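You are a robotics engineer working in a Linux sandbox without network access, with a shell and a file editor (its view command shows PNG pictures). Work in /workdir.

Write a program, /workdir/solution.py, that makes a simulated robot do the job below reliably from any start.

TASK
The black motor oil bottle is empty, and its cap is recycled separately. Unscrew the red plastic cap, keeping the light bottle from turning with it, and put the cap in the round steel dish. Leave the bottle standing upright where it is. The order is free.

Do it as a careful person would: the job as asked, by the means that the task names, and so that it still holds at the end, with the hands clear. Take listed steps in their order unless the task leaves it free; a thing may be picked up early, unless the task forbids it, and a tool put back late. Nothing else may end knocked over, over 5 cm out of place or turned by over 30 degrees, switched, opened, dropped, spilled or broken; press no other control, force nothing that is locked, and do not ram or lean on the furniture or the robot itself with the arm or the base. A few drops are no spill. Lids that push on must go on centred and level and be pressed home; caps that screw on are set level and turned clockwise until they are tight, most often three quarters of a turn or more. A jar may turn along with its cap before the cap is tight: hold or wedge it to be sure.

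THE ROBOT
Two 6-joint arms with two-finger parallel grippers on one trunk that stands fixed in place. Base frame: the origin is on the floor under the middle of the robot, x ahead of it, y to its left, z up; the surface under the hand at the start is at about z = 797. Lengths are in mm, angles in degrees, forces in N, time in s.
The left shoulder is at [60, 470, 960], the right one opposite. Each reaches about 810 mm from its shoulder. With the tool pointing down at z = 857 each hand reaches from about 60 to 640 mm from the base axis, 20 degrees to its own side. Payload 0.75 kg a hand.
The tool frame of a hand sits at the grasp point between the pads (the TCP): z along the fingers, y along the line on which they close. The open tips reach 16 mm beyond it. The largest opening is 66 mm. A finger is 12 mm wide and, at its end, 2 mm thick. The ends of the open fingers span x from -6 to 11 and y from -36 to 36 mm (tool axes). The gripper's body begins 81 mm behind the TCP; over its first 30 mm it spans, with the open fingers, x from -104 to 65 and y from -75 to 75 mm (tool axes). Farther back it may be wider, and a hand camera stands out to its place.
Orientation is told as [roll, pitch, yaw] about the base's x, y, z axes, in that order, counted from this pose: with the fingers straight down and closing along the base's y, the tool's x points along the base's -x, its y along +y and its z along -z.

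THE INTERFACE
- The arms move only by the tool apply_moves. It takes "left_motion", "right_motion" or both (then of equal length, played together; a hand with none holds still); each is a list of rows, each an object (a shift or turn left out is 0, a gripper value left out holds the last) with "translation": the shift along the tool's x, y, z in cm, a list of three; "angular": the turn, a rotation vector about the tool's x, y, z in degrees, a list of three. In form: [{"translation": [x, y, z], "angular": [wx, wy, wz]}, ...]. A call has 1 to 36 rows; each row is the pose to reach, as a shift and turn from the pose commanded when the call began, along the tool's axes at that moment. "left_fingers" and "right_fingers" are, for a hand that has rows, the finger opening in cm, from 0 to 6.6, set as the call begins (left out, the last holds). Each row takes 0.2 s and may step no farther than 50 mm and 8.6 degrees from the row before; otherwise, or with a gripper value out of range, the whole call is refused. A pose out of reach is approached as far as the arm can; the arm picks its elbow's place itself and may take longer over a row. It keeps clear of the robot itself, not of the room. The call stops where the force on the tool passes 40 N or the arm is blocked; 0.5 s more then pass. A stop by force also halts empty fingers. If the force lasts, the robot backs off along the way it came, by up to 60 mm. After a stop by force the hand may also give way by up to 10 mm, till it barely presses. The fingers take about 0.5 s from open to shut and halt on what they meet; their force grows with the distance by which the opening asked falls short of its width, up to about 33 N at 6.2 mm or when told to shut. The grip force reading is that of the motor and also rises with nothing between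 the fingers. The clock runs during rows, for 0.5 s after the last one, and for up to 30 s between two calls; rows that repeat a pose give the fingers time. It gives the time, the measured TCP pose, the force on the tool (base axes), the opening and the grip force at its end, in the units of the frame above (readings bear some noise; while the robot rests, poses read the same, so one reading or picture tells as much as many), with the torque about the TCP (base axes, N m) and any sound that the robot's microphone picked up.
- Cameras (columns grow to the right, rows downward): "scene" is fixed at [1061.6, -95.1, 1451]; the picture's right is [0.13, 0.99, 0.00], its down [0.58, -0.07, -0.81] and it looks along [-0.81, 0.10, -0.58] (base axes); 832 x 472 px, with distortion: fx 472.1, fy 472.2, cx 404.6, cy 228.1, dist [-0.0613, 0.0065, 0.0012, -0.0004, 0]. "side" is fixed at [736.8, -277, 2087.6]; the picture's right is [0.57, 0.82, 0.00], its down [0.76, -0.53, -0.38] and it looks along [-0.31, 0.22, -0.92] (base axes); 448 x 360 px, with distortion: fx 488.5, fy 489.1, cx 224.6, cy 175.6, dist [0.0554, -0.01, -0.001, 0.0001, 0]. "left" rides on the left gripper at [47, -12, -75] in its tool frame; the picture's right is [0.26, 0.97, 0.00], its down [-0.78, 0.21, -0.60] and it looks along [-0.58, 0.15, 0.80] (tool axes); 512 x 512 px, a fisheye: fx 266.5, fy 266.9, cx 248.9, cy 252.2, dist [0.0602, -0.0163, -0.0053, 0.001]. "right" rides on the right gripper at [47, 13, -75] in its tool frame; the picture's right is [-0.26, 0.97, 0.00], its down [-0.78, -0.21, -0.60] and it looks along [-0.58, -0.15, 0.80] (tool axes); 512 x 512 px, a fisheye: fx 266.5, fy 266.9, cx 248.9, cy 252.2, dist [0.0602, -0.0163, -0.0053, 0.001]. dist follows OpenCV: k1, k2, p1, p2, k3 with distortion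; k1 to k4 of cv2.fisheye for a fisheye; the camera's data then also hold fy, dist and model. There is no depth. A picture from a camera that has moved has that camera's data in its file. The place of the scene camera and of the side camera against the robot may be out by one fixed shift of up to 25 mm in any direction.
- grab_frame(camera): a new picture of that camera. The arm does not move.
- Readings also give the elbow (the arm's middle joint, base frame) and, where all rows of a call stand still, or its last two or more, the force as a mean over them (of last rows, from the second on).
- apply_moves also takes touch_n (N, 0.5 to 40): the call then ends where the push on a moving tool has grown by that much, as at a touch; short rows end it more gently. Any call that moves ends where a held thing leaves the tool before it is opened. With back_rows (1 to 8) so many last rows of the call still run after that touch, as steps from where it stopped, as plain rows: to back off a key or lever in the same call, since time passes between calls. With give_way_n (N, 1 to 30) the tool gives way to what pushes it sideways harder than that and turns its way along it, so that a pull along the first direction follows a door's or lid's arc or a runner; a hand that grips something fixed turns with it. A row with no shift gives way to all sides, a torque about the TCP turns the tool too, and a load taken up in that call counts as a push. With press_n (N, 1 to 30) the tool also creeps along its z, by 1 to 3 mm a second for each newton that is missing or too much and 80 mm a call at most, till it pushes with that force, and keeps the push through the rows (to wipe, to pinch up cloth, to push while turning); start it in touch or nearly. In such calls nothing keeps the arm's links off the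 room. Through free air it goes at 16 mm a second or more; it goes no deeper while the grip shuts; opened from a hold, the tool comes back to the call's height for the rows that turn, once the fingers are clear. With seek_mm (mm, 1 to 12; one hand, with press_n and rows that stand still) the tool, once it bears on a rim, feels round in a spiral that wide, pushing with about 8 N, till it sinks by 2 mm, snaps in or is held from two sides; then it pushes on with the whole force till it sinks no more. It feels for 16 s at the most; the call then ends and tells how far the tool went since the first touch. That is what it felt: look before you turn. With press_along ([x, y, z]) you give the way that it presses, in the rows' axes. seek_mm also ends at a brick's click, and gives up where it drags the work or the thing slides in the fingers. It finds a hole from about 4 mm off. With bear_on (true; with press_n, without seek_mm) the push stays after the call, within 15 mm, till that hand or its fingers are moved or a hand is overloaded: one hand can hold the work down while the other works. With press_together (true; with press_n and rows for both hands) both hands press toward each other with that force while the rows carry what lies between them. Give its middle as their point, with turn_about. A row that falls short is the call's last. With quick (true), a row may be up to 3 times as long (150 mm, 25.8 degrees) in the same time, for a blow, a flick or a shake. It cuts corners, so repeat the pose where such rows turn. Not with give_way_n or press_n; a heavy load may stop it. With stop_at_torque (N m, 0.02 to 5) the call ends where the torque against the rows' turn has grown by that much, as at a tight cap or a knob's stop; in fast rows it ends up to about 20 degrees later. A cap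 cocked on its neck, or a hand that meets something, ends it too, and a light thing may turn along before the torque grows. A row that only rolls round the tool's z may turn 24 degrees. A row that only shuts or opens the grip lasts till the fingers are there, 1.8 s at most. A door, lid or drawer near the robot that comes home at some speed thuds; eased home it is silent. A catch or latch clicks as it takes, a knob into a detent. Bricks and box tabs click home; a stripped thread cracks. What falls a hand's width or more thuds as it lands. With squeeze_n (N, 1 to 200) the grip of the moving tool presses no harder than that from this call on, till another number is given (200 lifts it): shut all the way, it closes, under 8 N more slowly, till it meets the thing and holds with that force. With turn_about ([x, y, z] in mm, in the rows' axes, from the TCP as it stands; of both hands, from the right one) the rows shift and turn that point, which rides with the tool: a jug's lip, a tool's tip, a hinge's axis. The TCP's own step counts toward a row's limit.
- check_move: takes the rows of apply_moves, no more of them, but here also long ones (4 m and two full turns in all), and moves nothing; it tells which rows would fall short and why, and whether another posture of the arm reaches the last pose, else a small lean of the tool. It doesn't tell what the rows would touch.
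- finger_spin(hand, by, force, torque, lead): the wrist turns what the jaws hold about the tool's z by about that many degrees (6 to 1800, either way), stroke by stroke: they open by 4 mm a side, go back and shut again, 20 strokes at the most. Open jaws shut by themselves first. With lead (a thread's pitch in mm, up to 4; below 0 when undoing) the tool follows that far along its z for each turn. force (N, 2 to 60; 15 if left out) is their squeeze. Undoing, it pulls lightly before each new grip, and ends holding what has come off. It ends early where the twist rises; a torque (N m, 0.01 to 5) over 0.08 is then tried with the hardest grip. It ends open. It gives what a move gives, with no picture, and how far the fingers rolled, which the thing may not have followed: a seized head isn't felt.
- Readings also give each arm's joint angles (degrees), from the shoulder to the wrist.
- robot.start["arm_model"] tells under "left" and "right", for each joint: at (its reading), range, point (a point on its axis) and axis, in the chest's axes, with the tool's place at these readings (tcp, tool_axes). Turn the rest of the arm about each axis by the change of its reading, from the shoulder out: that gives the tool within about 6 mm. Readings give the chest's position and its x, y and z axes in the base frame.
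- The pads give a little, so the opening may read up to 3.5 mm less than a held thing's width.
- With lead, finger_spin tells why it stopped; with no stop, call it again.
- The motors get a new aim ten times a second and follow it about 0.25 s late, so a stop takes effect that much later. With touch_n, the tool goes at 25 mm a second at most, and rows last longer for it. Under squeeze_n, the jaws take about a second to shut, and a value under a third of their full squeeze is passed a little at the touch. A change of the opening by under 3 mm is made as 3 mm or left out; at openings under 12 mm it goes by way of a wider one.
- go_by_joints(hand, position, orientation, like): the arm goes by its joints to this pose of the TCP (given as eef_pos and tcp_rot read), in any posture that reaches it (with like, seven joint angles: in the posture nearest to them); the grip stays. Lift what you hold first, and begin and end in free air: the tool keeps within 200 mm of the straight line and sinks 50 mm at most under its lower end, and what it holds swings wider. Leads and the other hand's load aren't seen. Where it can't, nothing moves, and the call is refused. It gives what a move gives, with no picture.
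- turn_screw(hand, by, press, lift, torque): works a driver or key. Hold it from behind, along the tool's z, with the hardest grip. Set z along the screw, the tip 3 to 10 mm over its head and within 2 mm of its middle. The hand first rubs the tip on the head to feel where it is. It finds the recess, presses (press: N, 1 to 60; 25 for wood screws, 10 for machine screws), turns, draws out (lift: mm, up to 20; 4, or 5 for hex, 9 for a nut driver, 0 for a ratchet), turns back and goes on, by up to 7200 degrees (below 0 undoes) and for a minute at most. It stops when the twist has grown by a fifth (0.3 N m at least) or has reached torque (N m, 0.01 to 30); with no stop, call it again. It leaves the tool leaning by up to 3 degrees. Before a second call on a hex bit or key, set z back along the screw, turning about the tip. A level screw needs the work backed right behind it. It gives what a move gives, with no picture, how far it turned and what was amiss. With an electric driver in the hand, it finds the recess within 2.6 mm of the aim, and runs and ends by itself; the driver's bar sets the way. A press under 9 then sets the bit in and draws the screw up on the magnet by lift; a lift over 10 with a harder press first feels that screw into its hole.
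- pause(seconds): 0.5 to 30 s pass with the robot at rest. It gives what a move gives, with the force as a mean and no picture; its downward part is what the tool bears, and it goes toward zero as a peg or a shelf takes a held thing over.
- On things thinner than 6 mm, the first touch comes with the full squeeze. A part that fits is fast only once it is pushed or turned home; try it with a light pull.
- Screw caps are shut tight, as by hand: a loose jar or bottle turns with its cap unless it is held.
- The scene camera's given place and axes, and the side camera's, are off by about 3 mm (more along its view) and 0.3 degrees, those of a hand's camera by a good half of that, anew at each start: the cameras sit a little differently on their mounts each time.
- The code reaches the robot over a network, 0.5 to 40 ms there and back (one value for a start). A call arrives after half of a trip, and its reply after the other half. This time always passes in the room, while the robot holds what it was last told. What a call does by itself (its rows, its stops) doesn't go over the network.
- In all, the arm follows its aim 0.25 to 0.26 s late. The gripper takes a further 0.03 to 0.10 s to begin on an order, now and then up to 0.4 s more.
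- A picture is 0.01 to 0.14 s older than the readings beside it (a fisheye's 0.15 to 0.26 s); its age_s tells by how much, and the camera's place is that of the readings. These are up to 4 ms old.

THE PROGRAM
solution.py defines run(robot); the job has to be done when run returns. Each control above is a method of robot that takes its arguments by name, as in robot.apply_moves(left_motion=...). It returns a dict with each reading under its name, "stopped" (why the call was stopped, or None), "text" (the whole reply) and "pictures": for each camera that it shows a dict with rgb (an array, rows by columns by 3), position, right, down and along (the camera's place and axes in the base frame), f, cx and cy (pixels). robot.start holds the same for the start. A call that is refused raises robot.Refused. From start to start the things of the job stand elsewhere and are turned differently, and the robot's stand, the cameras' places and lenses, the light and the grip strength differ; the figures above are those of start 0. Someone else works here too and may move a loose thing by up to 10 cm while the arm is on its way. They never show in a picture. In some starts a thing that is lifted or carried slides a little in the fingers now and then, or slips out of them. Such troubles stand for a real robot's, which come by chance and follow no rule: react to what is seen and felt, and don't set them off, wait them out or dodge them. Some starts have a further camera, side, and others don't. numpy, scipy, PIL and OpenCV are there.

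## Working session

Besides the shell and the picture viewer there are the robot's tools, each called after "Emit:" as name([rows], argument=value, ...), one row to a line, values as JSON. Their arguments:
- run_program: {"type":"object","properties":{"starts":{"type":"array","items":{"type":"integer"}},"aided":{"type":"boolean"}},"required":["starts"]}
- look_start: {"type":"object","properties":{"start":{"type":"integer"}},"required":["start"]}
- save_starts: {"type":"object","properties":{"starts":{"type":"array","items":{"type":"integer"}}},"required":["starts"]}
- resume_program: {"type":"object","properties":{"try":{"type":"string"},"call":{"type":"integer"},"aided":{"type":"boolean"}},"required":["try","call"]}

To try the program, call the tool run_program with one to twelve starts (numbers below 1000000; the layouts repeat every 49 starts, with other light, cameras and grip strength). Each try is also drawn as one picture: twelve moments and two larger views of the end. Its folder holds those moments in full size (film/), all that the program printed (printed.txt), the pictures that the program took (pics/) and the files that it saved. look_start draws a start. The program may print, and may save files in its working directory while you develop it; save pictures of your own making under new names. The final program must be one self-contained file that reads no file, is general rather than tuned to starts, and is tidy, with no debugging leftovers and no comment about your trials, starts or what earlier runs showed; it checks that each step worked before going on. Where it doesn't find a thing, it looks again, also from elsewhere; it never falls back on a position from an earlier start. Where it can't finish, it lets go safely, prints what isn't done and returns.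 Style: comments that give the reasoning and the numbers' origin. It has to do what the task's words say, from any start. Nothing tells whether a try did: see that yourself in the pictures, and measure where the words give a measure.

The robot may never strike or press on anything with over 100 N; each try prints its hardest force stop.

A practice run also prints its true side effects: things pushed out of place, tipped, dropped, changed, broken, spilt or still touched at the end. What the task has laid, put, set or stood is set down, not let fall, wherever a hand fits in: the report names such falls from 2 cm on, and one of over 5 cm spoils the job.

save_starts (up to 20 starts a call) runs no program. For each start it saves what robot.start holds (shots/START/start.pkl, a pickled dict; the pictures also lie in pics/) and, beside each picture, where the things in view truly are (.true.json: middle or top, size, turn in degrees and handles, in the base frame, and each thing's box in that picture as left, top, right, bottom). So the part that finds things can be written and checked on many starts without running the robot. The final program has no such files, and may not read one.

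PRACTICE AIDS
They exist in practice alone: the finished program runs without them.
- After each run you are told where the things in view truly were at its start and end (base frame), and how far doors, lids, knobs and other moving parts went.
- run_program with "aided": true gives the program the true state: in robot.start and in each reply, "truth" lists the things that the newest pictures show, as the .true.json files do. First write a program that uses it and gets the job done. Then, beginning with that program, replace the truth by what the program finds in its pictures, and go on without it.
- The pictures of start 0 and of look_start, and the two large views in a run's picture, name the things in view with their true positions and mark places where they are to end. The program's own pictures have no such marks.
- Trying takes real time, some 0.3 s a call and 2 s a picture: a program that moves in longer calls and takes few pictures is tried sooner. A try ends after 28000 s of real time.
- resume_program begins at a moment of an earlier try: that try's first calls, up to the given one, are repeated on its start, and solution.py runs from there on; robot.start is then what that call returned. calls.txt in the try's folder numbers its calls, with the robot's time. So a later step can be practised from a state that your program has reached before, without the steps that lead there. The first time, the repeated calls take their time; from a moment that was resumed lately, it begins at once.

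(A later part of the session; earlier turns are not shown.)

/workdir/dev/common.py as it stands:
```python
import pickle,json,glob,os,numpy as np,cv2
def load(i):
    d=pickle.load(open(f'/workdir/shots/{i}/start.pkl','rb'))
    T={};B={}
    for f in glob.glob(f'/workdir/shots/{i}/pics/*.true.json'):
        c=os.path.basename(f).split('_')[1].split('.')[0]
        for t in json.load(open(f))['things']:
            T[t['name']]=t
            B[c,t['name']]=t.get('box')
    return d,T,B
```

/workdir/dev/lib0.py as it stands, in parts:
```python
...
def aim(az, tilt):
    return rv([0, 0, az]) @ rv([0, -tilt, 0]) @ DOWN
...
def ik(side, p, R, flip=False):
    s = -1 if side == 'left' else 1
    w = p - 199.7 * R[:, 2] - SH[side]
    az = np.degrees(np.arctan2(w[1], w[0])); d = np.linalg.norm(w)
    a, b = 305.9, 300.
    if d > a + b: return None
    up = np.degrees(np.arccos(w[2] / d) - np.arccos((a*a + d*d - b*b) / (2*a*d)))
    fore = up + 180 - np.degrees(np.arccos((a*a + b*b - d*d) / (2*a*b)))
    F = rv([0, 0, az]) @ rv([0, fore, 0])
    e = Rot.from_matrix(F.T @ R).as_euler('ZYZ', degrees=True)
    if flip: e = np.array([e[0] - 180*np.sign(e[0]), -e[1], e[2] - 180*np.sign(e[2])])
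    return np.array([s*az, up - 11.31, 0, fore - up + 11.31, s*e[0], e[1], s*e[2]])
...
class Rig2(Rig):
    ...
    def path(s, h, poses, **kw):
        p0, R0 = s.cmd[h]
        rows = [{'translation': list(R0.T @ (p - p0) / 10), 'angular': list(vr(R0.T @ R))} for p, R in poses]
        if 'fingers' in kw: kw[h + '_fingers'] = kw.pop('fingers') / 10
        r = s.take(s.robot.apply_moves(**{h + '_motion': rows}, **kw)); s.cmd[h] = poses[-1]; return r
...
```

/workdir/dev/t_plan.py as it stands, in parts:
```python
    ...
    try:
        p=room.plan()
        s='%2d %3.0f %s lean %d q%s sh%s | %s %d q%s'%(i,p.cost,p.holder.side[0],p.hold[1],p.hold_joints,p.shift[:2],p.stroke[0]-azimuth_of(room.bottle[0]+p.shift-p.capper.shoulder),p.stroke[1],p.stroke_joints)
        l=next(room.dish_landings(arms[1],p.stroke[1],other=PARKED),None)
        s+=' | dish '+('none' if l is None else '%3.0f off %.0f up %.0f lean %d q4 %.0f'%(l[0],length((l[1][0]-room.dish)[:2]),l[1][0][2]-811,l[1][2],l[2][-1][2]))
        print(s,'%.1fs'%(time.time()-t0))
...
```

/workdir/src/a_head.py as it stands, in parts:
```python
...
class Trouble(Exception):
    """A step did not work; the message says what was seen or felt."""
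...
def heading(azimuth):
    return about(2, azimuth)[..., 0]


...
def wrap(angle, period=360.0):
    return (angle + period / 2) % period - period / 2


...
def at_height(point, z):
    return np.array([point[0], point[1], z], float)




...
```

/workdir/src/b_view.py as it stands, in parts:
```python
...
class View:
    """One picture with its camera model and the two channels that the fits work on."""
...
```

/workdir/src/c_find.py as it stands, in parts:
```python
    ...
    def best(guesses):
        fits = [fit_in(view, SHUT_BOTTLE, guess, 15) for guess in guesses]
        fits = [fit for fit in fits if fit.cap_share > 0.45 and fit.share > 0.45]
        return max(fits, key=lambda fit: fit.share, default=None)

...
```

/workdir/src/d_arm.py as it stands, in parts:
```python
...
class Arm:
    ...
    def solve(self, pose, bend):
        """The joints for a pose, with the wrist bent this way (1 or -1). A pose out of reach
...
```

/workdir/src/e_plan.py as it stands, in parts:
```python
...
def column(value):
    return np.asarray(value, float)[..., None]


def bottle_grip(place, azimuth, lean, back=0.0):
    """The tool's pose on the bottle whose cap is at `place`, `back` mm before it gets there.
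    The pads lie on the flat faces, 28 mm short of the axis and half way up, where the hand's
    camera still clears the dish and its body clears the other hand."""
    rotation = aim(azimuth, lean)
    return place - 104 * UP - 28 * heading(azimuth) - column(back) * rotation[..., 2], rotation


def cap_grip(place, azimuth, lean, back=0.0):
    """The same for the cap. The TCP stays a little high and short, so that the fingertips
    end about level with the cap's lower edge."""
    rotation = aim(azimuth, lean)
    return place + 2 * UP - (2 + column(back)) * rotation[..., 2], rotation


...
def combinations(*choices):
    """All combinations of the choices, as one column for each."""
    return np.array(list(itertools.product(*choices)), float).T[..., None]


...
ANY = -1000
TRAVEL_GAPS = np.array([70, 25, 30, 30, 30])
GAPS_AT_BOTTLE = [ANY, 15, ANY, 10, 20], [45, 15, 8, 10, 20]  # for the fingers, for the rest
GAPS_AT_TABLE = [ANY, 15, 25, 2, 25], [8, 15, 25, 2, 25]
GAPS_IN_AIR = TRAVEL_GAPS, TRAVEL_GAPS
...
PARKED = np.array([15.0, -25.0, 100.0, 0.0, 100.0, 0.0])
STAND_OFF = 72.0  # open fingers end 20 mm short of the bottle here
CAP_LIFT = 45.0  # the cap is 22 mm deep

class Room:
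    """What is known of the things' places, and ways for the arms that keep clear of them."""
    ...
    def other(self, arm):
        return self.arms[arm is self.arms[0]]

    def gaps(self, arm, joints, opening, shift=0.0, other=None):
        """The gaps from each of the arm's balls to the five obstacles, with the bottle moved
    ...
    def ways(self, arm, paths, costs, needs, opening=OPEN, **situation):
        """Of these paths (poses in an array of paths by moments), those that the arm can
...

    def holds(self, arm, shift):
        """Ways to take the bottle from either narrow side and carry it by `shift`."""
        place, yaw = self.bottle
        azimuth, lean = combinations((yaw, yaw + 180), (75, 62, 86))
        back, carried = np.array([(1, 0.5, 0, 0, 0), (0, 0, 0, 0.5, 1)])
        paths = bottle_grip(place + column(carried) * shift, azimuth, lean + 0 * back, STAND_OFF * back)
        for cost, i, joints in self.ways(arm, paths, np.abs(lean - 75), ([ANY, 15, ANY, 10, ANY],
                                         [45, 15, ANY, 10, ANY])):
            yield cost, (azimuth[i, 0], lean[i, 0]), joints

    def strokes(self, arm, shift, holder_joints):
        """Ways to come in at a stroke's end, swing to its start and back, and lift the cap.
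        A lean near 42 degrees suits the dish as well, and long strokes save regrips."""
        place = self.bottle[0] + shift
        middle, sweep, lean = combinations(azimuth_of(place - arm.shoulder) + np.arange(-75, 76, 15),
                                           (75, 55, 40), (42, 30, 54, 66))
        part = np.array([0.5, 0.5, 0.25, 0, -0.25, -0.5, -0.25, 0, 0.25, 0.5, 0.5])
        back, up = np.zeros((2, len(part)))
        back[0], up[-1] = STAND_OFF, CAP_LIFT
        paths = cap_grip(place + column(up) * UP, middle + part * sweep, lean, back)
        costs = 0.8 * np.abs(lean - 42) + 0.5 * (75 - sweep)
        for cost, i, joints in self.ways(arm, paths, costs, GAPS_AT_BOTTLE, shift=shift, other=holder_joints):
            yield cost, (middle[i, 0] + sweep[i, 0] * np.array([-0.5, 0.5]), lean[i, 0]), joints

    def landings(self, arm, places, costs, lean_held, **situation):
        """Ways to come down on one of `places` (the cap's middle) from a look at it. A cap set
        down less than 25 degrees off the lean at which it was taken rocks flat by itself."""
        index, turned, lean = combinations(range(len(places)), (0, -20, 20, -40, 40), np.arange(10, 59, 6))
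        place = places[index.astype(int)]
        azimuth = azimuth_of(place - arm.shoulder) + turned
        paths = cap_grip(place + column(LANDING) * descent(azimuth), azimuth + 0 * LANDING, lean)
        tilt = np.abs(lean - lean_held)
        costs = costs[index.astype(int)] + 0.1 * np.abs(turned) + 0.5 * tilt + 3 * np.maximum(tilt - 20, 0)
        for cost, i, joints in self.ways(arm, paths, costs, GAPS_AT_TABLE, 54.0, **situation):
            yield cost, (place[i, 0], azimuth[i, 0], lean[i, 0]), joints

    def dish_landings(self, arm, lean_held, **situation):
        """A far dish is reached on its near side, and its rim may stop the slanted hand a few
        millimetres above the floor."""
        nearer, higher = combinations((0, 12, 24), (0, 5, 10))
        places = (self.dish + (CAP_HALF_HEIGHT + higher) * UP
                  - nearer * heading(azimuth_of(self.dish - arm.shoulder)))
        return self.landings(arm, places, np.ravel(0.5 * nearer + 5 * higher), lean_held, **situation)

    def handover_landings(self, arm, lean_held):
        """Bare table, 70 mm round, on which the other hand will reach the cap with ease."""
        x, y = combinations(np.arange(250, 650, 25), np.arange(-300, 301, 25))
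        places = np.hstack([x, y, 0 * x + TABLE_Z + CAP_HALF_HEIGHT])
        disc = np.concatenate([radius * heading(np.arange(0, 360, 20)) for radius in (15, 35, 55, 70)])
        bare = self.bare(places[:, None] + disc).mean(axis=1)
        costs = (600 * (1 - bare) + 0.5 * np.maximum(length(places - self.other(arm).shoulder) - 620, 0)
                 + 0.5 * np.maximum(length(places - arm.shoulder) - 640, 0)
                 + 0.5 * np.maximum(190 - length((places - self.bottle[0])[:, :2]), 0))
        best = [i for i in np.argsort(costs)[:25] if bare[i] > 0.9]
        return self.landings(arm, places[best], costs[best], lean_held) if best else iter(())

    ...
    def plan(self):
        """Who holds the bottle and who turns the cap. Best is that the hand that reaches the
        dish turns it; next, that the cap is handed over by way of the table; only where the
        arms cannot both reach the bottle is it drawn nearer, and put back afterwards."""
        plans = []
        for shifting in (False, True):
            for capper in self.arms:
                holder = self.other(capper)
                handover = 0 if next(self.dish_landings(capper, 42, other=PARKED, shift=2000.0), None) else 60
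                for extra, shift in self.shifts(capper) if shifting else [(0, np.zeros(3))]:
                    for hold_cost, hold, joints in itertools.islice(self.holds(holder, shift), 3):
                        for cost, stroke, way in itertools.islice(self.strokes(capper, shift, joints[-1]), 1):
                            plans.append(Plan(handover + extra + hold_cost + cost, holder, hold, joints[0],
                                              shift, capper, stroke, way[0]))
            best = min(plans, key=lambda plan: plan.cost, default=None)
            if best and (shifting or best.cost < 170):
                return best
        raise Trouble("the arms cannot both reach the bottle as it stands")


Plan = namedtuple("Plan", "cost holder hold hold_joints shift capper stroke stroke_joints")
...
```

```bash
cd /workdir; cat > dev/t_plan2.py <<'E'
import sys,time,glob; sys.path.insert(0,'dev')
from common import *
exec(''.join(open(f).read() for f in sorted(glob.glob('src/[a-e]_*.py'))))
np.set_printoptions(precision=0,suppress=True,linewidth=200)
def setq(arm,q):
    arm.readings[arm.side+'_joint angles']=np.insert(q,2,0)
for i in map(int,sys.argv[1:]):
    d,T,B=load(i)
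    arms=[Arm(None,s,d) for s in ('left','right')]; room=Room(arms)
    for a in arms: setq(a,PARKED)
    room.views=[View(d['pictures'][c]) for c in ('scene','side')]
    room.bottle=(np.array(T['lid']['centre']),T['motor oil bottle']['yaw']); room.dish=at_height(T['steel parts dish']['centre'],800)
    print('start',i)
    for a in arms:
        for az in (room.bottle[1],room.bottle[1]+180):
            for lean in (62,75,86):
                P=bottle_grip(room.bottle[0],az+np.zeros(2),lean+np.zeros(2),np.array([72,0.]))
                for b in (1,-1):
                    q=a.solve(P,b)
                    if q[:,2].min()>25 and np.abs(q[:,[3,5]]).max()<172:
                        g=room.gaps(a,q,66)
                        print(' ',a.side,'az %.0f lean %d'%(az,lean),q[0],q[1],g[:,FINGER_COUNT:].min(axis=(0,1)))
        for c,h,j in room.holds(a,np.zeros(3)):
            s=next(room.strokes(room.other(a),np.zeros(3),j[-1]),None)
            print('   ->',a.side,'%.0f'%c,np.array(h),None if s is None else ('%.0f'%s[0],s[1][0],float(s[1][1])))
E
python dev/t_plan2.py 15 23 14 35 1 6
```

```text
start 15
  left az 20 lean 62 [ 70.  24. 101. -66.  74. 122.] [ 62.  29. 101. -72.  66. 124.] [ 90. 135.  26. 213. 396.]
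  left az 20 lean 62 [ 70.  24. 101. 114. -74. -58.] [ 62.  29. 101. 108. -66. -56.] [ 90. 135.  26. 213. 396.]
  left az 20 lean 75 [ 73.  31. 102. -77.  82. 133.] [ 64.  34. 102. -84.  75. 134.] [ 67.  92.  34. 208. 415.]
  left az 20 lean 75 [ 73.  31. 102. 103. -82. -47.] [ 64.  34. 102.  96. -75. -46.] [ 67.  92.  34. 208. 415.]
  left az 20 lean 86 [ 74.  38. 102. -84.  90. 140.] [ 65.  39. 102. -92.  84. 141.] [ 49.  41.  37. 202. 437.]
  left az 20 lean 86 [ 74.  38. 102.  96. -90. -40.] [ 65.  39. 102.  88. -84. -39.] [ 49.  41.  37. 202. 437.]
   -> left 17 [20. 75.] None
   -> left 22 [20. 75.] None
   -> left 29 [20. 62.] None
   -> left 29 [20. 86.] None
   -> left 33 [20. 86.] None
   -> left 36 [20. 62.] None
  right az 20 lean 62 [ 75.  50.  53. -65.  53.  86.] [ 70.  67.  27. -58.  53.  72.] [ 90. 131.  26. 213. 229.]
  right az 20 lean 62 [ 75.  50.  53. 115. -53. -94.] [  70.   67.   27.  122.  -53. -108.] [ 90. 131.  26. 213. 229.]
  right az 20 lean 75 [ 77.  52.  62. -88.  54. 109.] [ 71.  65.  39. -82.  50.  96.] [ 67.  92.  34. 208. 243.]
  right az 20 lean 75 [ 77.  52.  62.  92. -54. -71.] [ 71.  65.  39.  98. -50. -84.] [ 67.  92.  34. 208. 243.]
  right az 20 lean 86 [  78.   56.   64. -104.   60.  122.] [  72.   68.   41. -100.   53.  111.] [ 49.  41.  37. 202. 252.]
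  right az 20 lean 86 [ 78.  56.  64.  76. -60. -58.] [ 72.  68.  41.  80. -53. -69.] [ 49.  41.  37. 202. 252.]
start 23
  left az 9 lean 62 [ 65.  15. 117. -78.  60. 124.] [ 56.  22. 113. -86.  53. 127.] [ 90. 144.  26. 258. 465.]
  left az 9 lean 62 [ 65.  15. 117. 102. -60. -56.] [ 56.  22. 113.  94. -53. -53.] [ 90. 144.  26. 258. 465.]
  left az 9 lean 75 [ 68.  22. 120. -91.  70. 141.] [ 58.  28. 115. -99.  64. 142.] [ 67.  94.  34. 256. 478.]
  left az 9 lean 75 [ 68.  22. 120.  89. -70. -39.] [ 58.  28. 115.  81. -64. -38.] [ 67.  94.  34. 256. 478.]
  left az 9 lean 86 [ 70.  30. 120. -98.  81. 151.] [  59.   33.  115. -107.   75.  150.] [ 49.  43.  37. 252. 491.]
  left az 9 lean 86 [ 70.  30. 120.  82. -81. -29.] [ 59.  33. 115.  73. -75. -30.] [ 49.  43.  37. 252. 491.]
   -> left 19 [ 9. 75.] None
   -> left 21 [ 9. 75.] None
   -> left 30 [ 9. 62.] None
   -> left 31 [ 9. 86.] None
   -> left 32 [ 9. 86.] None
   -> left 34 [ 9. 62.] None
start 14
  left az 0 lean 62 [ 75.  36.  80. -69.  66. 108.] [ 69.  43.  74. -72.  60. 107.] [ 90. 123.  26. 235. 311.]
  left az 0 lean 62 [ 75.  36.  80. 111. -66. -72.] [ 69.  43.  74. 108. -60. -73.] [ 90. 123.  26. 235. 311.]
  left az 0 lean 75 [ 78.  41.  83. -84.  72. 122.] [ 70.  46.  77. -88.  66. 120.] [ 67.  89.  34. 234. 327.]
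  left az 0 lean 75 [ 78.  41.  83.  96. -72. -58.] [ 70.  46.  77.  92. -66. -60.] [ 67.  89.  34. 234. 327.]
  left az 0 lean 86 [ 79.  47.  84. -94.  79. 130.] [ 71.  50.  77. -99.  73. 128.] [ 49.  37.  37. 231. 344.]
  left az 0 lean 86 [ 79.  47.  84.  86. -79. -50.] [ 71.  50.  77.  81. -73. -52.] [ 49.  37.  37. 231. 344.]
   -> left 19 [ 0. 75.] None
   -> left 24 [ 0. 75.] None
   -> left 31 [ 0. 62.] None
   -> left 31 [ 0. 86.] ('21', array([22., 77.]), 42.0)
   -> left 34 [ 0. 86.] ('21', array([22., 77.]), 42.0)
   -> left 38 [ 0. 62.] None
  right az 0 lean 62 [ 75.  33.  85. -70.  65. 110.] [ 68.  40.  80. -74.  58. 110.] [ 90. 123.  26. 235. 327.]
  right az 0 lean 62 [ 75.  33.  85. 110. -65. -70.] [ 68.  40.  80. 106. -58. -70.] [ 90. 123.  26. 235. 327.]
  right az 0 lean 75 [ 78.  38.  89. -85.  71. 125.] [ 70.  43.  83. -89.  65. 123.] [ 67.  89.  34. 234. 343.]
  right az 0 lean 75 [ 78.  38.  89.  95. -71. -55.] [ 70.  43.  83.  91. -65. -57.] [ 67.  89.  34. 234. 343.]
  right az 0 lean 86 [ 79.  44.  89. -95.  79. 133.] [  70.   48.   83. -100.   73.  132.] [ 49.  37.  37. 231. 359.]
  right az 0 lean 86 [ 79.  44.  89.  85. -79. -47.] [ 70.  48.  83.  80. -73. -48.] [ 49.  37.  37. 231. 359.]
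   -> right 19 [ 0. 75.] None
   -> right 23 [ 0. 75.] None
   -> right 30 [ 0. 62.] None
   -> right 31 [ 0. 86.] ('24', array([-78., -23.]), 42.0)
   -> right 34 [ 0. 86.] ('24', array([-78., -23.]), 42.0)
   -> right 37 [ 0. 62.] None
start 35
  left az 6 lean 62 [ 70.  31.  89. -71.  65. 113.] [ 63.  37.  85. -74.  59. 113.] [ 90. 147.  26. 228. 358.]
  left az 6 lean 62 [ 70.  31.  89. 109. -65. -67.] [ 63.  37.  85. 106. -59. -67.] [ 90. 147.  26. 228. 358.]
  left az 6 lean 75 [ 73.  36.  92. -85.  72. 126.] [ 65.  41.  87. -90.  66. 126.] [ 67.  95.  34. 225. 371.]
  left az 6 lean 75 [ 73.  36.  92.  95. -72. -54.] [ 65.  41.  87.  90. -66. -54.] [ 67.  95.  34. 225. 371.]
  left az 6 lean 86 [ 74.  43.  93. -94.  80. 135.] [  66.   46.   87. -100.   74.  134.] [ 49.  44.  37. 221. 385.]
  left az 6 lean 86 [ 74.  43.  93.  86. -80. -45.] [ 66.  46.  87.  80. -74. -46.] [ 49.  44.  37. 221. 385.]
   -> left 18 [ 6. 75.] None
   -> left 22 [ 6. 75.] None
   -> left 30 [ 6. 62.] None
   -> left 30 [ 6. 86.] None
   -> left 33 [ 6. 86.] None
   -> left 36 [ 6. 62.] None
  right az 6 lean 62 [ 73.  42.  69. -69.  60.  99.] [ 67.  51.  58. -69.  56.  95.] [ 90. 147.  26. 228. 282.]
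  right az 6 lean 62 [ 73.  42.  69. 111. -60. -81.] [ 67.  51.  58. 111. -56. -85.] [ 90. 147.  26. 228. 282.]
  right az 6 lean 75 [ 75.  46.  74. -87.  65. 116.] [ 68.  53.  63. -88.  59. 112.] [ 67.  95.  34. 225. 300.]
  right az 6 lean 75 [ 75.  46.  74.  93. -65. -64.] [ 68.  53.  63.  92. -59. -68.] [ 67.  95.  34. 225. 300.]
  right az 6 lean 86 [ 76.  51.  75. -99.  71. 127.] [  69.   57.   63. -101.   65.  122.] [ 49.  44.  37. 221. 317.]
  right az 6 lean 86 [ 76.  51.  75.  81. -71. -53.] [ 69.  57.  63.  79. -65. -58.] [ 49.  44.  37. 221. 317.]
   -> right 20 [ 6. 75.] None
   -> right 24 [ 6. 75.] None
   -> right 31 [ 6. 62.] None
   -> right 36 [ 6. 86.] ('11', array([-97., -22.]), 42.0)
   -> right 38 [ 6. 86.] ('11', array([-97., -22.]), 42.0)
   -> right 38 [ 6. 62.] None
start 1
  left az -73 lean 62 [  16.   -5.  144.   95.   48. -133.] [  28.    8.  138.  112.   42. -143.] [ 90. 109.  26. 351. 556.]
  left az -73 lean 62 [ 16.  -5. 144. -85. -48.  47.] [ 28.   8. 138. -68. -42.  37.] [ 90. 109.  26. 351. 556.]
  left az -73 lean 75 [  11.    6.  149.  110.   65. -156.] [  25.   15.  141.  124.   60. -160.] [ 67.  94.  34. 353. 582.]
  left az -73 lean 75 [ 11.   6. 149. -70. -65.  24.] [ 25.  15. 141. -56. -60.  20.] [ 67.  94.  34. 353. 582.]
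  left az -73 lean 86 [   9.   20.  150.  115.   81. -170.] [  24.   23.  141.  129.   76. -168.] [ 49.  98.  37. 352. 603.]
  left az -73 lean 86 [  9.  20. 150. -65. -81.  10.] [ 24.  23. 141. -51. -76.  12.] [ 49.  98.  37. 352. 603.]
   -> left 17 [-73.  75.] ('80', array([44., 84.]), 54.0)
   -> left 19 [-73.  75.] ('80', array([44., 84.]), 54.0)
   -> left 29 [-73.  86.] ('80', array([44., 84.]), 54.0)
   -> left 30 [-73.  62.] None
   -> left 30 [-73.  62.] None
  right az 107 lean 62 [ 44.  41.  70.  70.  57. -99.] [ 50.  51.  58.  69.  53. -94.] [ 90. 176.  26. 138. 295.]
  right az 107 lean 62 [  44.   41.   70. -110.  -57.   81.] [  50.   51.   58. -111.  -53.   86.] [ 90. 176.  26. 138. 295.]
  right az 107 lean 75 [  42.   45.   76.   89.   61. -117.] [  48.   53.   63.   89.   56. -112.] [ 67. 176.  34. 113. 323.]
  right az 107 lean 75 [ 42.  45.  76. -91. -61.  63.] [ 48.  53.  63. -91. -56.  68.] [ 67. 176.  34. 113. 323.]
  right az 107 lean 86 [  41.   50.   77.  101.   69. -128.] [  48.   57.   64.  103.   62. -123.] [ 49. 176.  37.  80. 346.]
  right az 107 lean 86 [ 41.  50.  77. -79. -69.  52.] [ 48.  57.  64. -77. -62.  57.] [ 49. 176.  37.  80. 346.]
   -> right 18 [107.  75.] ('7', array([-130.,  -55.]), 42.0)
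   -> right 22 [107.  75.] ('7', array([-130.,  -55.]), 42.0)
   -> right 30 [107.  62.] ('15', array([-115.,  -40.]), 30.0)
   -> right 34 [107.  86.] ('7', array([-130.,  -55.]), 42.0)
   -> right 36 [107.  86.] ('7', array([-130.,  -55.]), 42.0)
   -> right 37 [107.  62.] ('15', array([-115.,  -40.]), 30.0)
start 6
  left az -82 lean 62 [   3.  -15.  155.   79.   62. -134.] [  22.   -3.  153.  101.   51. -147.] [ 90.  68.  26. 448. 600.]
  left az -82 lean 62 [   3.  -15.  155. -101.  -62.   46.] [ 22.  -3. 153. -79. -51.  33.] [ 90.  68.  26. 448. 600.]
  left az -82 lean 75 [  -4.    1.  159.   88.   75. -159.] [  17.    9.  155.  110.   69. -164.] [ 67.  56.  34. 450. 627.]
  left az -82 lean 75 [ -4.   1. 159. -92. -75.  21.] [ 17.   9. 155. -70. -69.  16.] [ 67.  56.  34. 450. 627.]
  left az -82 lean 86 [ -7.  18. 158. -89. -86.   4.] [ 16.  20. 155. -67. -84.   4.] [ 49.  56.  37. 450. 649.]
  left az 98 lean 62 [ 65.  63.  29. -27. 146. 149.] [ 63.  47.  67. -20. 125. 159.] [ 90. 112.  10. 226. 265.]
  left az 98 lean 62 [  65.   63.   29.  153. -146.  -31.] [  63.   47.   67.  160. -125.  -21.] [ 90. 112.  10. 226. 265.]
   -> left 20 [-82.  75.] ('148', array([52., 92.]), 54.0)
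   -> left 27 [-82.  75.] ('148', array([52., 92.]), 54.0)
   -> left 29 [-82.  62.] None
   -> left 31 [-82.  86.] ('148', array([52., 92.]), 54.0)
   -> left 32 [-82.  62.] None
  right az 98 lean 62 [  58.   32.   88.   83.   35. -102.] [ 63.  44.  72.  79.  31. -95.] [ 90. 112.  26. 226. 239.]
  right az 98 lean 62 [ 58.  32.  88. -97. -35.  78.] [  63.   44.   72. -101.  -31.   85.] [ 90. 112.  26. 226. 239.]
  right az 98 lean 75 [  56.   35.   94.  112.   44. -133.] [  62.   46.   78.  111.   38. -126.] [ 67.  97.  34. 181. 267.]
  right az 98 lean 75 [ 56.  35.  94. -68. -44.  47.] [ 62.  46.  78. -69. -38.  54.] [ 67.  97.  34. 181. 267.]
  right az 98 lean 86 [  56.   41.   96.  126.   56. -147.] [  61.   50.   79.  127.   48. -141.] [ 49.  85.  37. 151. 290.]
  right az 98 lean 86 [ 56.  41.  96. -54. -56.  33.] [ 61.  50.  79. -53. -48.  39.] [ 49.  85.  37. 151. 290.]
   -> right 18 [98. 75.] ('8', array([-135.,  -60.]), 42.0)
   -> right 20 [98. 75.] ('8', array([-135.,  -60.]), 42.0)
   -> right 29 [98. 86.] ('8', array([-135.,  -60.]), 42.0)
   -> right 31 [98. 62.] ('16', array([-120.,  -45.]), 30.0)
   -> right 32 [98. 86.] ('8', array([-135.,  -60.]), 42.0)
   -> right 34 [98. 62.] ('16', array([-120.,  -45.]), 30.0)
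```

```bash
cd /workdir; python - <<'E'
s=open('src/e_plan.py').read()
a=s.index('def bottle_grip'); b=s.index('def cap_grip')
s=s[:a]+'''def bottle_grip(place, azimuth, lean, below, back=0.0):
    """The tool's pose on the bottle whose cap is at `place`, `back` mm before it gets there.
    The pads lie on the flat faces, 28 mm short of the axis and `below` the cap."""
    rotation = aim(azimuth, lean)
    return (place - column(below) * UP - 28 * heading(azimuth) - column(back) * rotation[..., 2],
            rotation)


'''+s[b:]
a=s.index('    def holds'); b=s.index('    def strokes')
s=s[:a]+'''    def holds(self, arm, shift):
        """Ways to take the bottle from either narrow side and carry it by `shift`. Half way up
        the hand clears the dish; held lower and flatter, the other hand can pass over it."""
        place, yaw = self.bottle
        azimuth, lean, below = combinations((yaw, yaw + 180), (75, 62, 87), (104, 118))
        back, carried = np.array([(STAND_OFF, STAND_OFF / 2, 0, 0, 0), (0, 0, 0, 0.5, 1)])
        paths = bottle_grip(place + column(carried) * shift, azimuth + 0 * back, lean, below, back)
        costs = np.abs(lean - 75) + 0.7 * (below - 104)
        for cost, i, joints in self.ways(arm, paths, costs, GAPS_TO_HOLD, other=PARKED):
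            yield cost, (azimuth[i, 0], lean[i, 0], below[i, 0]), joints

'''+s[b:]
s=s.replace('''GAPS_AT_BOTTLE = [ANY, 15, ANY, 10, 20], [45, 15, 8, 10, 20]  # for the fingers, for the rest
''','''GAPS_TO_HOLD = [ANY, 15, ANY, 12, 20], [30, 15, ANY, 12, 20]  # for the fingers, for the rest
GAPS_TO_TURN = [ANY, 15, ANY, 12, 18], [45, 15, 10, 12, 18]
''').replace("GAPS_AT_BOTTLE","GAPS_TO_TURN")
s=s.replace("CAP_LIFT = 45.0","CAP_LIFT = 40.0")
s=s.replace('''    def landings(self, arm, places, costs, lean_held, **situation):
        """Ways to come down on one of `places` (the cap's middle) from a look at it. A cap set
        down less than 25 degrees off the lean at which it was taken rocks flat by itself."""
        index, turned, lean = combinations(range(len(places)), (0, -20, 20, -40, 40), np.arange(10, 59, 6))''',
'''    def landings(self, arm, places, costs, lean_held, square_to=None, **situation):
        """Ways to come down on one of `places` (the cap's middle) from a look at it. A cap set
        down less than 25 degrees off the lean at which it was taken rocks flat by itself."""
        index, turned, lean = combinations(range(len(places)), (0, -20, 20, -40, 40), np.arange(10, 71, 6))''')
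s=s.replace('''        for cost, i, joints in self.ways(arm, paths, costs, GAPS_AT_TABLE''','''        if square_to is not None:
            costs = costs + 2 * np.abs(wrap(azimuth - square_to, 90))
        for cost, i, joints in self.ways(arm, paths, costs, GAPS_AT_TABLE''')
s=s.replace("nearer, higher = combinations((0, 12, 24), (0, 5, 10))","nearer, higher = combinations((0, 10, 20, 30), (0, 5, 10, 16, 28, 40))")
s=s.replace('''    def handover_landings''','''    def dish_costs(self, arm, lean_held):
        """What it costs for this hand to put the cap in the dish, and to hand it over for that."""
        own, other = (next(self.dish_landings(hand, lean, other=PARKED), [np.inf])[0]
                      for hand, lean in ((arm, lean_held), (self.other(arm), BEST_LEAN)))
        return own, other + 70

    def handover_landings''')
s=s.replace("handover = 0 if next(self.dish_landings(capper, 42, other=PARKED, shift=2000.0), None) else 60","delivery = min(*self.dish_costs(capper, BEST_LEAN), 500)")
s=s.replace("Plan(handover + extra","Plan(delivery + extra")
s=s.replace("itertools.islice(self.holds(holder, shift), 3)","self.holds(holder, shift)")
s=s.replace('''        raise Trouble("the arms cannot both reach the bottle as it stands")
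''','''        return None
''')
s=s.replace("(42, 30, 54, 66))","(BEST_LEAN, 30, 48, 56, 66))").replace("0.8 * np.abs(lean - 42)","0.8 * np.abs(lean - BEST_LEAN)").replace("A lean near 42 degrees suits the dish as well, and long strokes save regrips.","Long strokes save regrips.")
s=s.replace("CAP_LIFT = 40.0  # the cap is 22 mm deep\n","CAP_LIFT = 40.0  # the cap is 22 mm deep\nBEST_LEAN = 40.0  # of a hand on the cap: it reaches far, and still fits into the dish\n")
s=s.replace("if best and (shifting or best.cost < 170):","if best and (shifting or best.cost < delivery_floor + 170):") if False else s
open('src/e_plan.py','w').write(s)
t=open('dev/t_plan.py').read()
t=t.replace("        p=room.plan()\n","        p=room.plan()\n        if p is None: raise Trouble('none')\n").replace("lean %d q%s sh","lean %s q%s sh").replace("p.hold[1],","np.array(p.hold[1:]),").replace("room.dish_landings(arms[1],","room.dish_landings(p.capper if np.less(*room.dish_costs(p.capper,p.stroke[1])) else p.holder,").replace("s+=' | dish '+","s+=' | %s '%('dish' if np.less(*room.dish_costs(p.capper,p.stroke[1])) else 'HAND')+")
open('dev/t_plan.py','w').write(t)
E
python dev/t_plan.py
```

```text
 0  55 l lean [ 75. 104.] q[ 61.   8. 146.  21. -50.  -9.] sh[0. 0.] | [-20.  20.] 40 q[ 51.  21.  68.  21.  56. -34.] | dish   9 off 0 up 0 lean 40 q4 59 1.1s
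 1  88 l lean [ 75. 104.] q[ 11.   6. 149. -70. -65.  24.] sh[0. 0.] | [-20.  20.] 56 q[ 55.  25.  72.  41.  38. -52.] | dish  22 off 0 up 0 lean 40 q4 66 0.2s
 2  88 l lean [ 87. 104.] q[ 82.  38. 105. -90.  86. 143.] sh[0. 0.] | [-20.  20.] 48 q[ 49.  23.  69.  29.  47. -41.] | dish  14 off 0 up 0 lean 40 q4 64 0.7s
 3  61 l lean [ 75. 118.] q[ 88.  38.  93. -76.  83. 131.] sh[0. 0.] | [-28.  28.] 40 q[ 49.  17.  73.  28.  59. -46.] | dish  12 off 0 up 0 lean 34 q4 59 0.8s
 4  64 l lean [ 75. 104.] q[  14.   32.  102.   75.   84. -133.] sh[0. 0.] | [-20.  20.] 48 q[ 52.  21.  73.  30.  46. -42.] | dish  18 off 10 up 0 lean 40 q4 58 0.2s
 5  38 l lean [ 75. 104.] q[ 58.  -0. 160.  -5. -55.   2.] sh[0. 0.] | [-38.  38.] 40 q[ 54.  21.  68.  33.  67. -57.] | dish  12 off 0 up 0 lean 34 q4 60 0.3s
 6 109 r lean [ 75. 104.] q[ 56.  35.  94. -68. -44.  47.] sh[0. 0.] | [-82.  -8.] 40 q[ 45. -36. 129.  13.  49. -20.] | HAND  13 off 0 up 0 lean 28 q4 83 0.2s
 7  64 l lean [ 75. 104.] q[ 24.  20. 124. -66. -56.  34.] sh[0. 0.] | [-20.  20.] 48 q[ 45.  21.  73.  30.  46. -42.] | dish  15 off 0 up 0 lean 34 q4 66 0.2s
 8 273 l lean [ 75. 104.] q[ 29.  13. 138. -24. -47.  12.] sh[-71. -97.] | [-20.  20.] 40 q[ 46.  19.  71.  21.  55. -34.] | dish  64 off 10 up 5 lean 46 q4 52 2.1s
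 9  49 l lean [ 75. 104.] q[ 65.   3. 155.  20. -54.  -8.] sh[0. 0.] | [-28.  28.] 40 q[ 54.  21.  69.  27.  60. -45.] | dish  12 off 0 up 0 lean 34 q4 79 0.3s
10 107 r lean [ 75. 104.] q[ 73.  32. 101.  59. -41. -41.] sh[0. 0.] | [-82.  -8.] 40 q[ 41.  -5. 103.  11.  43. -17.] | HAND  12 off 0 up 0 lean 40 q4 56 0.4s
11 250 l lean [ 75. 104.] q[  -3.   36.   93.   78.   81. -128.] sh[-103. -147.] | [-28.  28.] 48 q[ 43.  23.  70.  36.  52. -53.] | dish  15 off 0 up 0 lean 34 q4 65 1.5s
12  81 l lean [ 87. 104.] q[ 49.  26. 133.   7. -67.  -3.] sh[0. 0.] | [-28.  27.] 56 q[ 39.  24.  73.  49.  45. -64.] | dish  21 off 0 up 0 lean 40 q4 67 0.2s
13 113 r lean [ 75. 104.] q[ 96.  30. 104. -92.  66. 132.] sh[0. 0.] | [-82.  -7.] 40 q[ 57. -14. 112.  11.  43. -18.] | dish  85 off 10 up 5 lean 46 q4 47 0.6s
14  62 l lean [ 87. 104.] q[ 79.  47.  84. -95.  80. 131.] sh[0. 0.] | [-28.  27.] 40 q[ 39.  19.  70.  27.  60. -45.] | dish   9 off 0 up 0 lean 40 q4 63 0.4s
15 241 l lean [ 87. 104.] q[ 74.  39. 102. -85.  90. 141.] sh[ -64. -102.] | [-20.  20.] 40 q[ 51.  21.  67.  21.  56. -34.] | dish  11 off 0 up 0 lean 34 q4 65 4.2s
16  89 l lean [ 87. 104.] q[ 75.  30. 123.  65. -75. -24.] sh[0. 0.] | [-28.  28.] 56 q[ 42.  23.  75.  50.  45. -65.] | dish  24 off 0 up 0 lean 40 q4 75 0.2s
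17 117 r lean [ 75. 104.] q[ 50.  30. 105.   1. -30.  -1.] sh[0. 0.] | [-42.  12.] 40 q[ 46.  14.  78. -15.  50.  23.] | HAND  11 off 0 up 0 lean 34 q4 59 0.1s
18  46 l lean [ 75. 104.] q[  24.   28.  108.   97.   63. -135.] sh[0. 0.] | [-38.  38.] 48 q[ 38.  22.  72.  43.  61. -66.] | dish  14 off 0 up 0 lean 34 q4 71 0.2s
19 111 r lean [ 75. 104.] q[ 63.  26. 112.  34. -38. -23.] sh[0. 0.] | [-68.   8.] 40 q[ 49.   6.  90. -10.  45.  15.] | HAND  11 off 0 up 0 lean 34 q4 70 0.3s
20  51 l lean [ 75. 104.] q[  22.   52.   62.   69.   99. -117.] sh[0. 0.] | [-38.  37.] 40 q[ 44.  24.  63.  32.  68. -56.] | dish  19 off 10 up 0 lean 40 q4 55 0.4s
21  92 r lean [ 75. 104.] q[  33.   36.   93.   96.   58. -127.] sh[0. 0.] | [-68.   8.] 40 q[ 51.   2.  95. -10.  44.  16.] | dish  67 off 10 up 5 lean 46 q4 52 0.8s
22 147 l lean [ 87. 104.] q[ 81.  42.  96. -89.  87. 138.] sh[0. 0.] | [-20.  20.] 48 q[ 47.  23.  71.  29.  46. -41.] | dish  73 off 10 up 5 lean 46 q4 49 0.6s
23 278 l lean [ 75. 118.] q[ 68.  24. 120. -91.  71. 143.] sh[ -86. -135.] | [-20.  20.] 40 q[ 50.  20.  70.  21.  56. -34.] | dish  37 off 10 up 0 lean 40 q4 50 2.6s
24  60 l lean [ 87. 104.] q[ 70.  40. 101.  60. -64. -34.] sh[0. 0.] | [-38.  38.] 48 q[ 30.  23.  70.  43.  61. -65.] | dish  15 off 0 up 0 lean 34 q4 62 0.4s
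25  71 l lean [ 75. 118.] q[ 93.  28. 113. -78.  80. 141.] sh[0. 0.] | [-35.   5.] 40 q[62. 17. 74.  6. 49. -9.] | dish  14 off 10 up 0 lean 40 q4 60 0.8s
26 125 r lean [ 75. 118.] q[ 88.  20. 130.  77. -65. -31.] sh[0. 0.] | [-38.  38.] 40 q[ 75.  21.  68. -33.  67.  57.] | HAND  11 off 0 up 0 lean 34 q4 60 0.3s
27  82 l lean [ 87. 104.] q[ 57.  28. 128.  25. -65. -10.] sh[0. 0.] | [-28.  27.] 56 q[ 37.  23.  75.  50.  45. -65.] | dish  21 off 0 up 0 lean 40 q4 69 0.2s
28  34 l lean [ 75. 104.] q[  25.   34.   98.   87.   70. -129.] sh[0. 0.] | [-52.  22.] 40 q[ 45.  13.  80.  25.  54. -40.] | dish   8 off 0 up 0 lean 40 q4 60 0.2s
29 147 r lean [ 87. 104.] q[ 69.  30. 124.  45. -68. -18.] sh[0. 0.] | [-38.  38.] 48 q[ 67.  24.  69. -42.  61.  65.] | HAND  30 off 10 up 0 lean 40 q4 53 0.2s
30 142 r lean [ 75. 104.] q[ 54.  26. 113.  -2. -34.   1.] sh[0. 0.] | [-68.   8.] 40 q[ 48.   5.  91. -10.  45.  15.] | HAND  52 off 10 up 0 lean 40 q4 47 0.2s
31  71 l lean [ 75. 104.] q[ 24.   4. 154. -51. -60.  18.] sh[0. 0.] | [-28.  28.] 56 q[ 51.  23.  76.  50.  45. -65.] | dish  21 off 0 up 0 lean 40 q4 66 0.2s
32 131 l lean [ 75. 104.] q[ 42.  15. 134. -11. -44.   6.] sh[0. 0.] | [-20.  20.] 48 q[ 44.  23.  69.  29.  47. -41.] | dish  68 off 10 up 5 lean 46 q4 50 0.3s
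33  36 l lean [ 75. 104.] q[  27.   47.   72.   73.   90. -120.] sh[0. 0.] | [-68.   8.] 40 q[ 54.   5.  91.  10.  45. -15.] | dish  11 off 0 up 0 lean 34 q4 75 0.9s
34  54 l lean [ 87. 104.] q[ 87.  44.  90. -86.  90. 135.] sh[0. 0.] | [-38.  38.] 40 q[ 44.  22.  67.  33.  67. -57.] | dish  12 off 0 up 0 lean 34 q4 61 1.2s
35 122 r lean [ 75. 118.] q[ 75.  47.  74. -87.  65. 118.] sh[0. 0.] | [-52.  22.] 40 q[ 53.  14.  78. -24.  55.  40.] | HAND  11 off 0 up 0 lean 34 q4 64 0.4s
```

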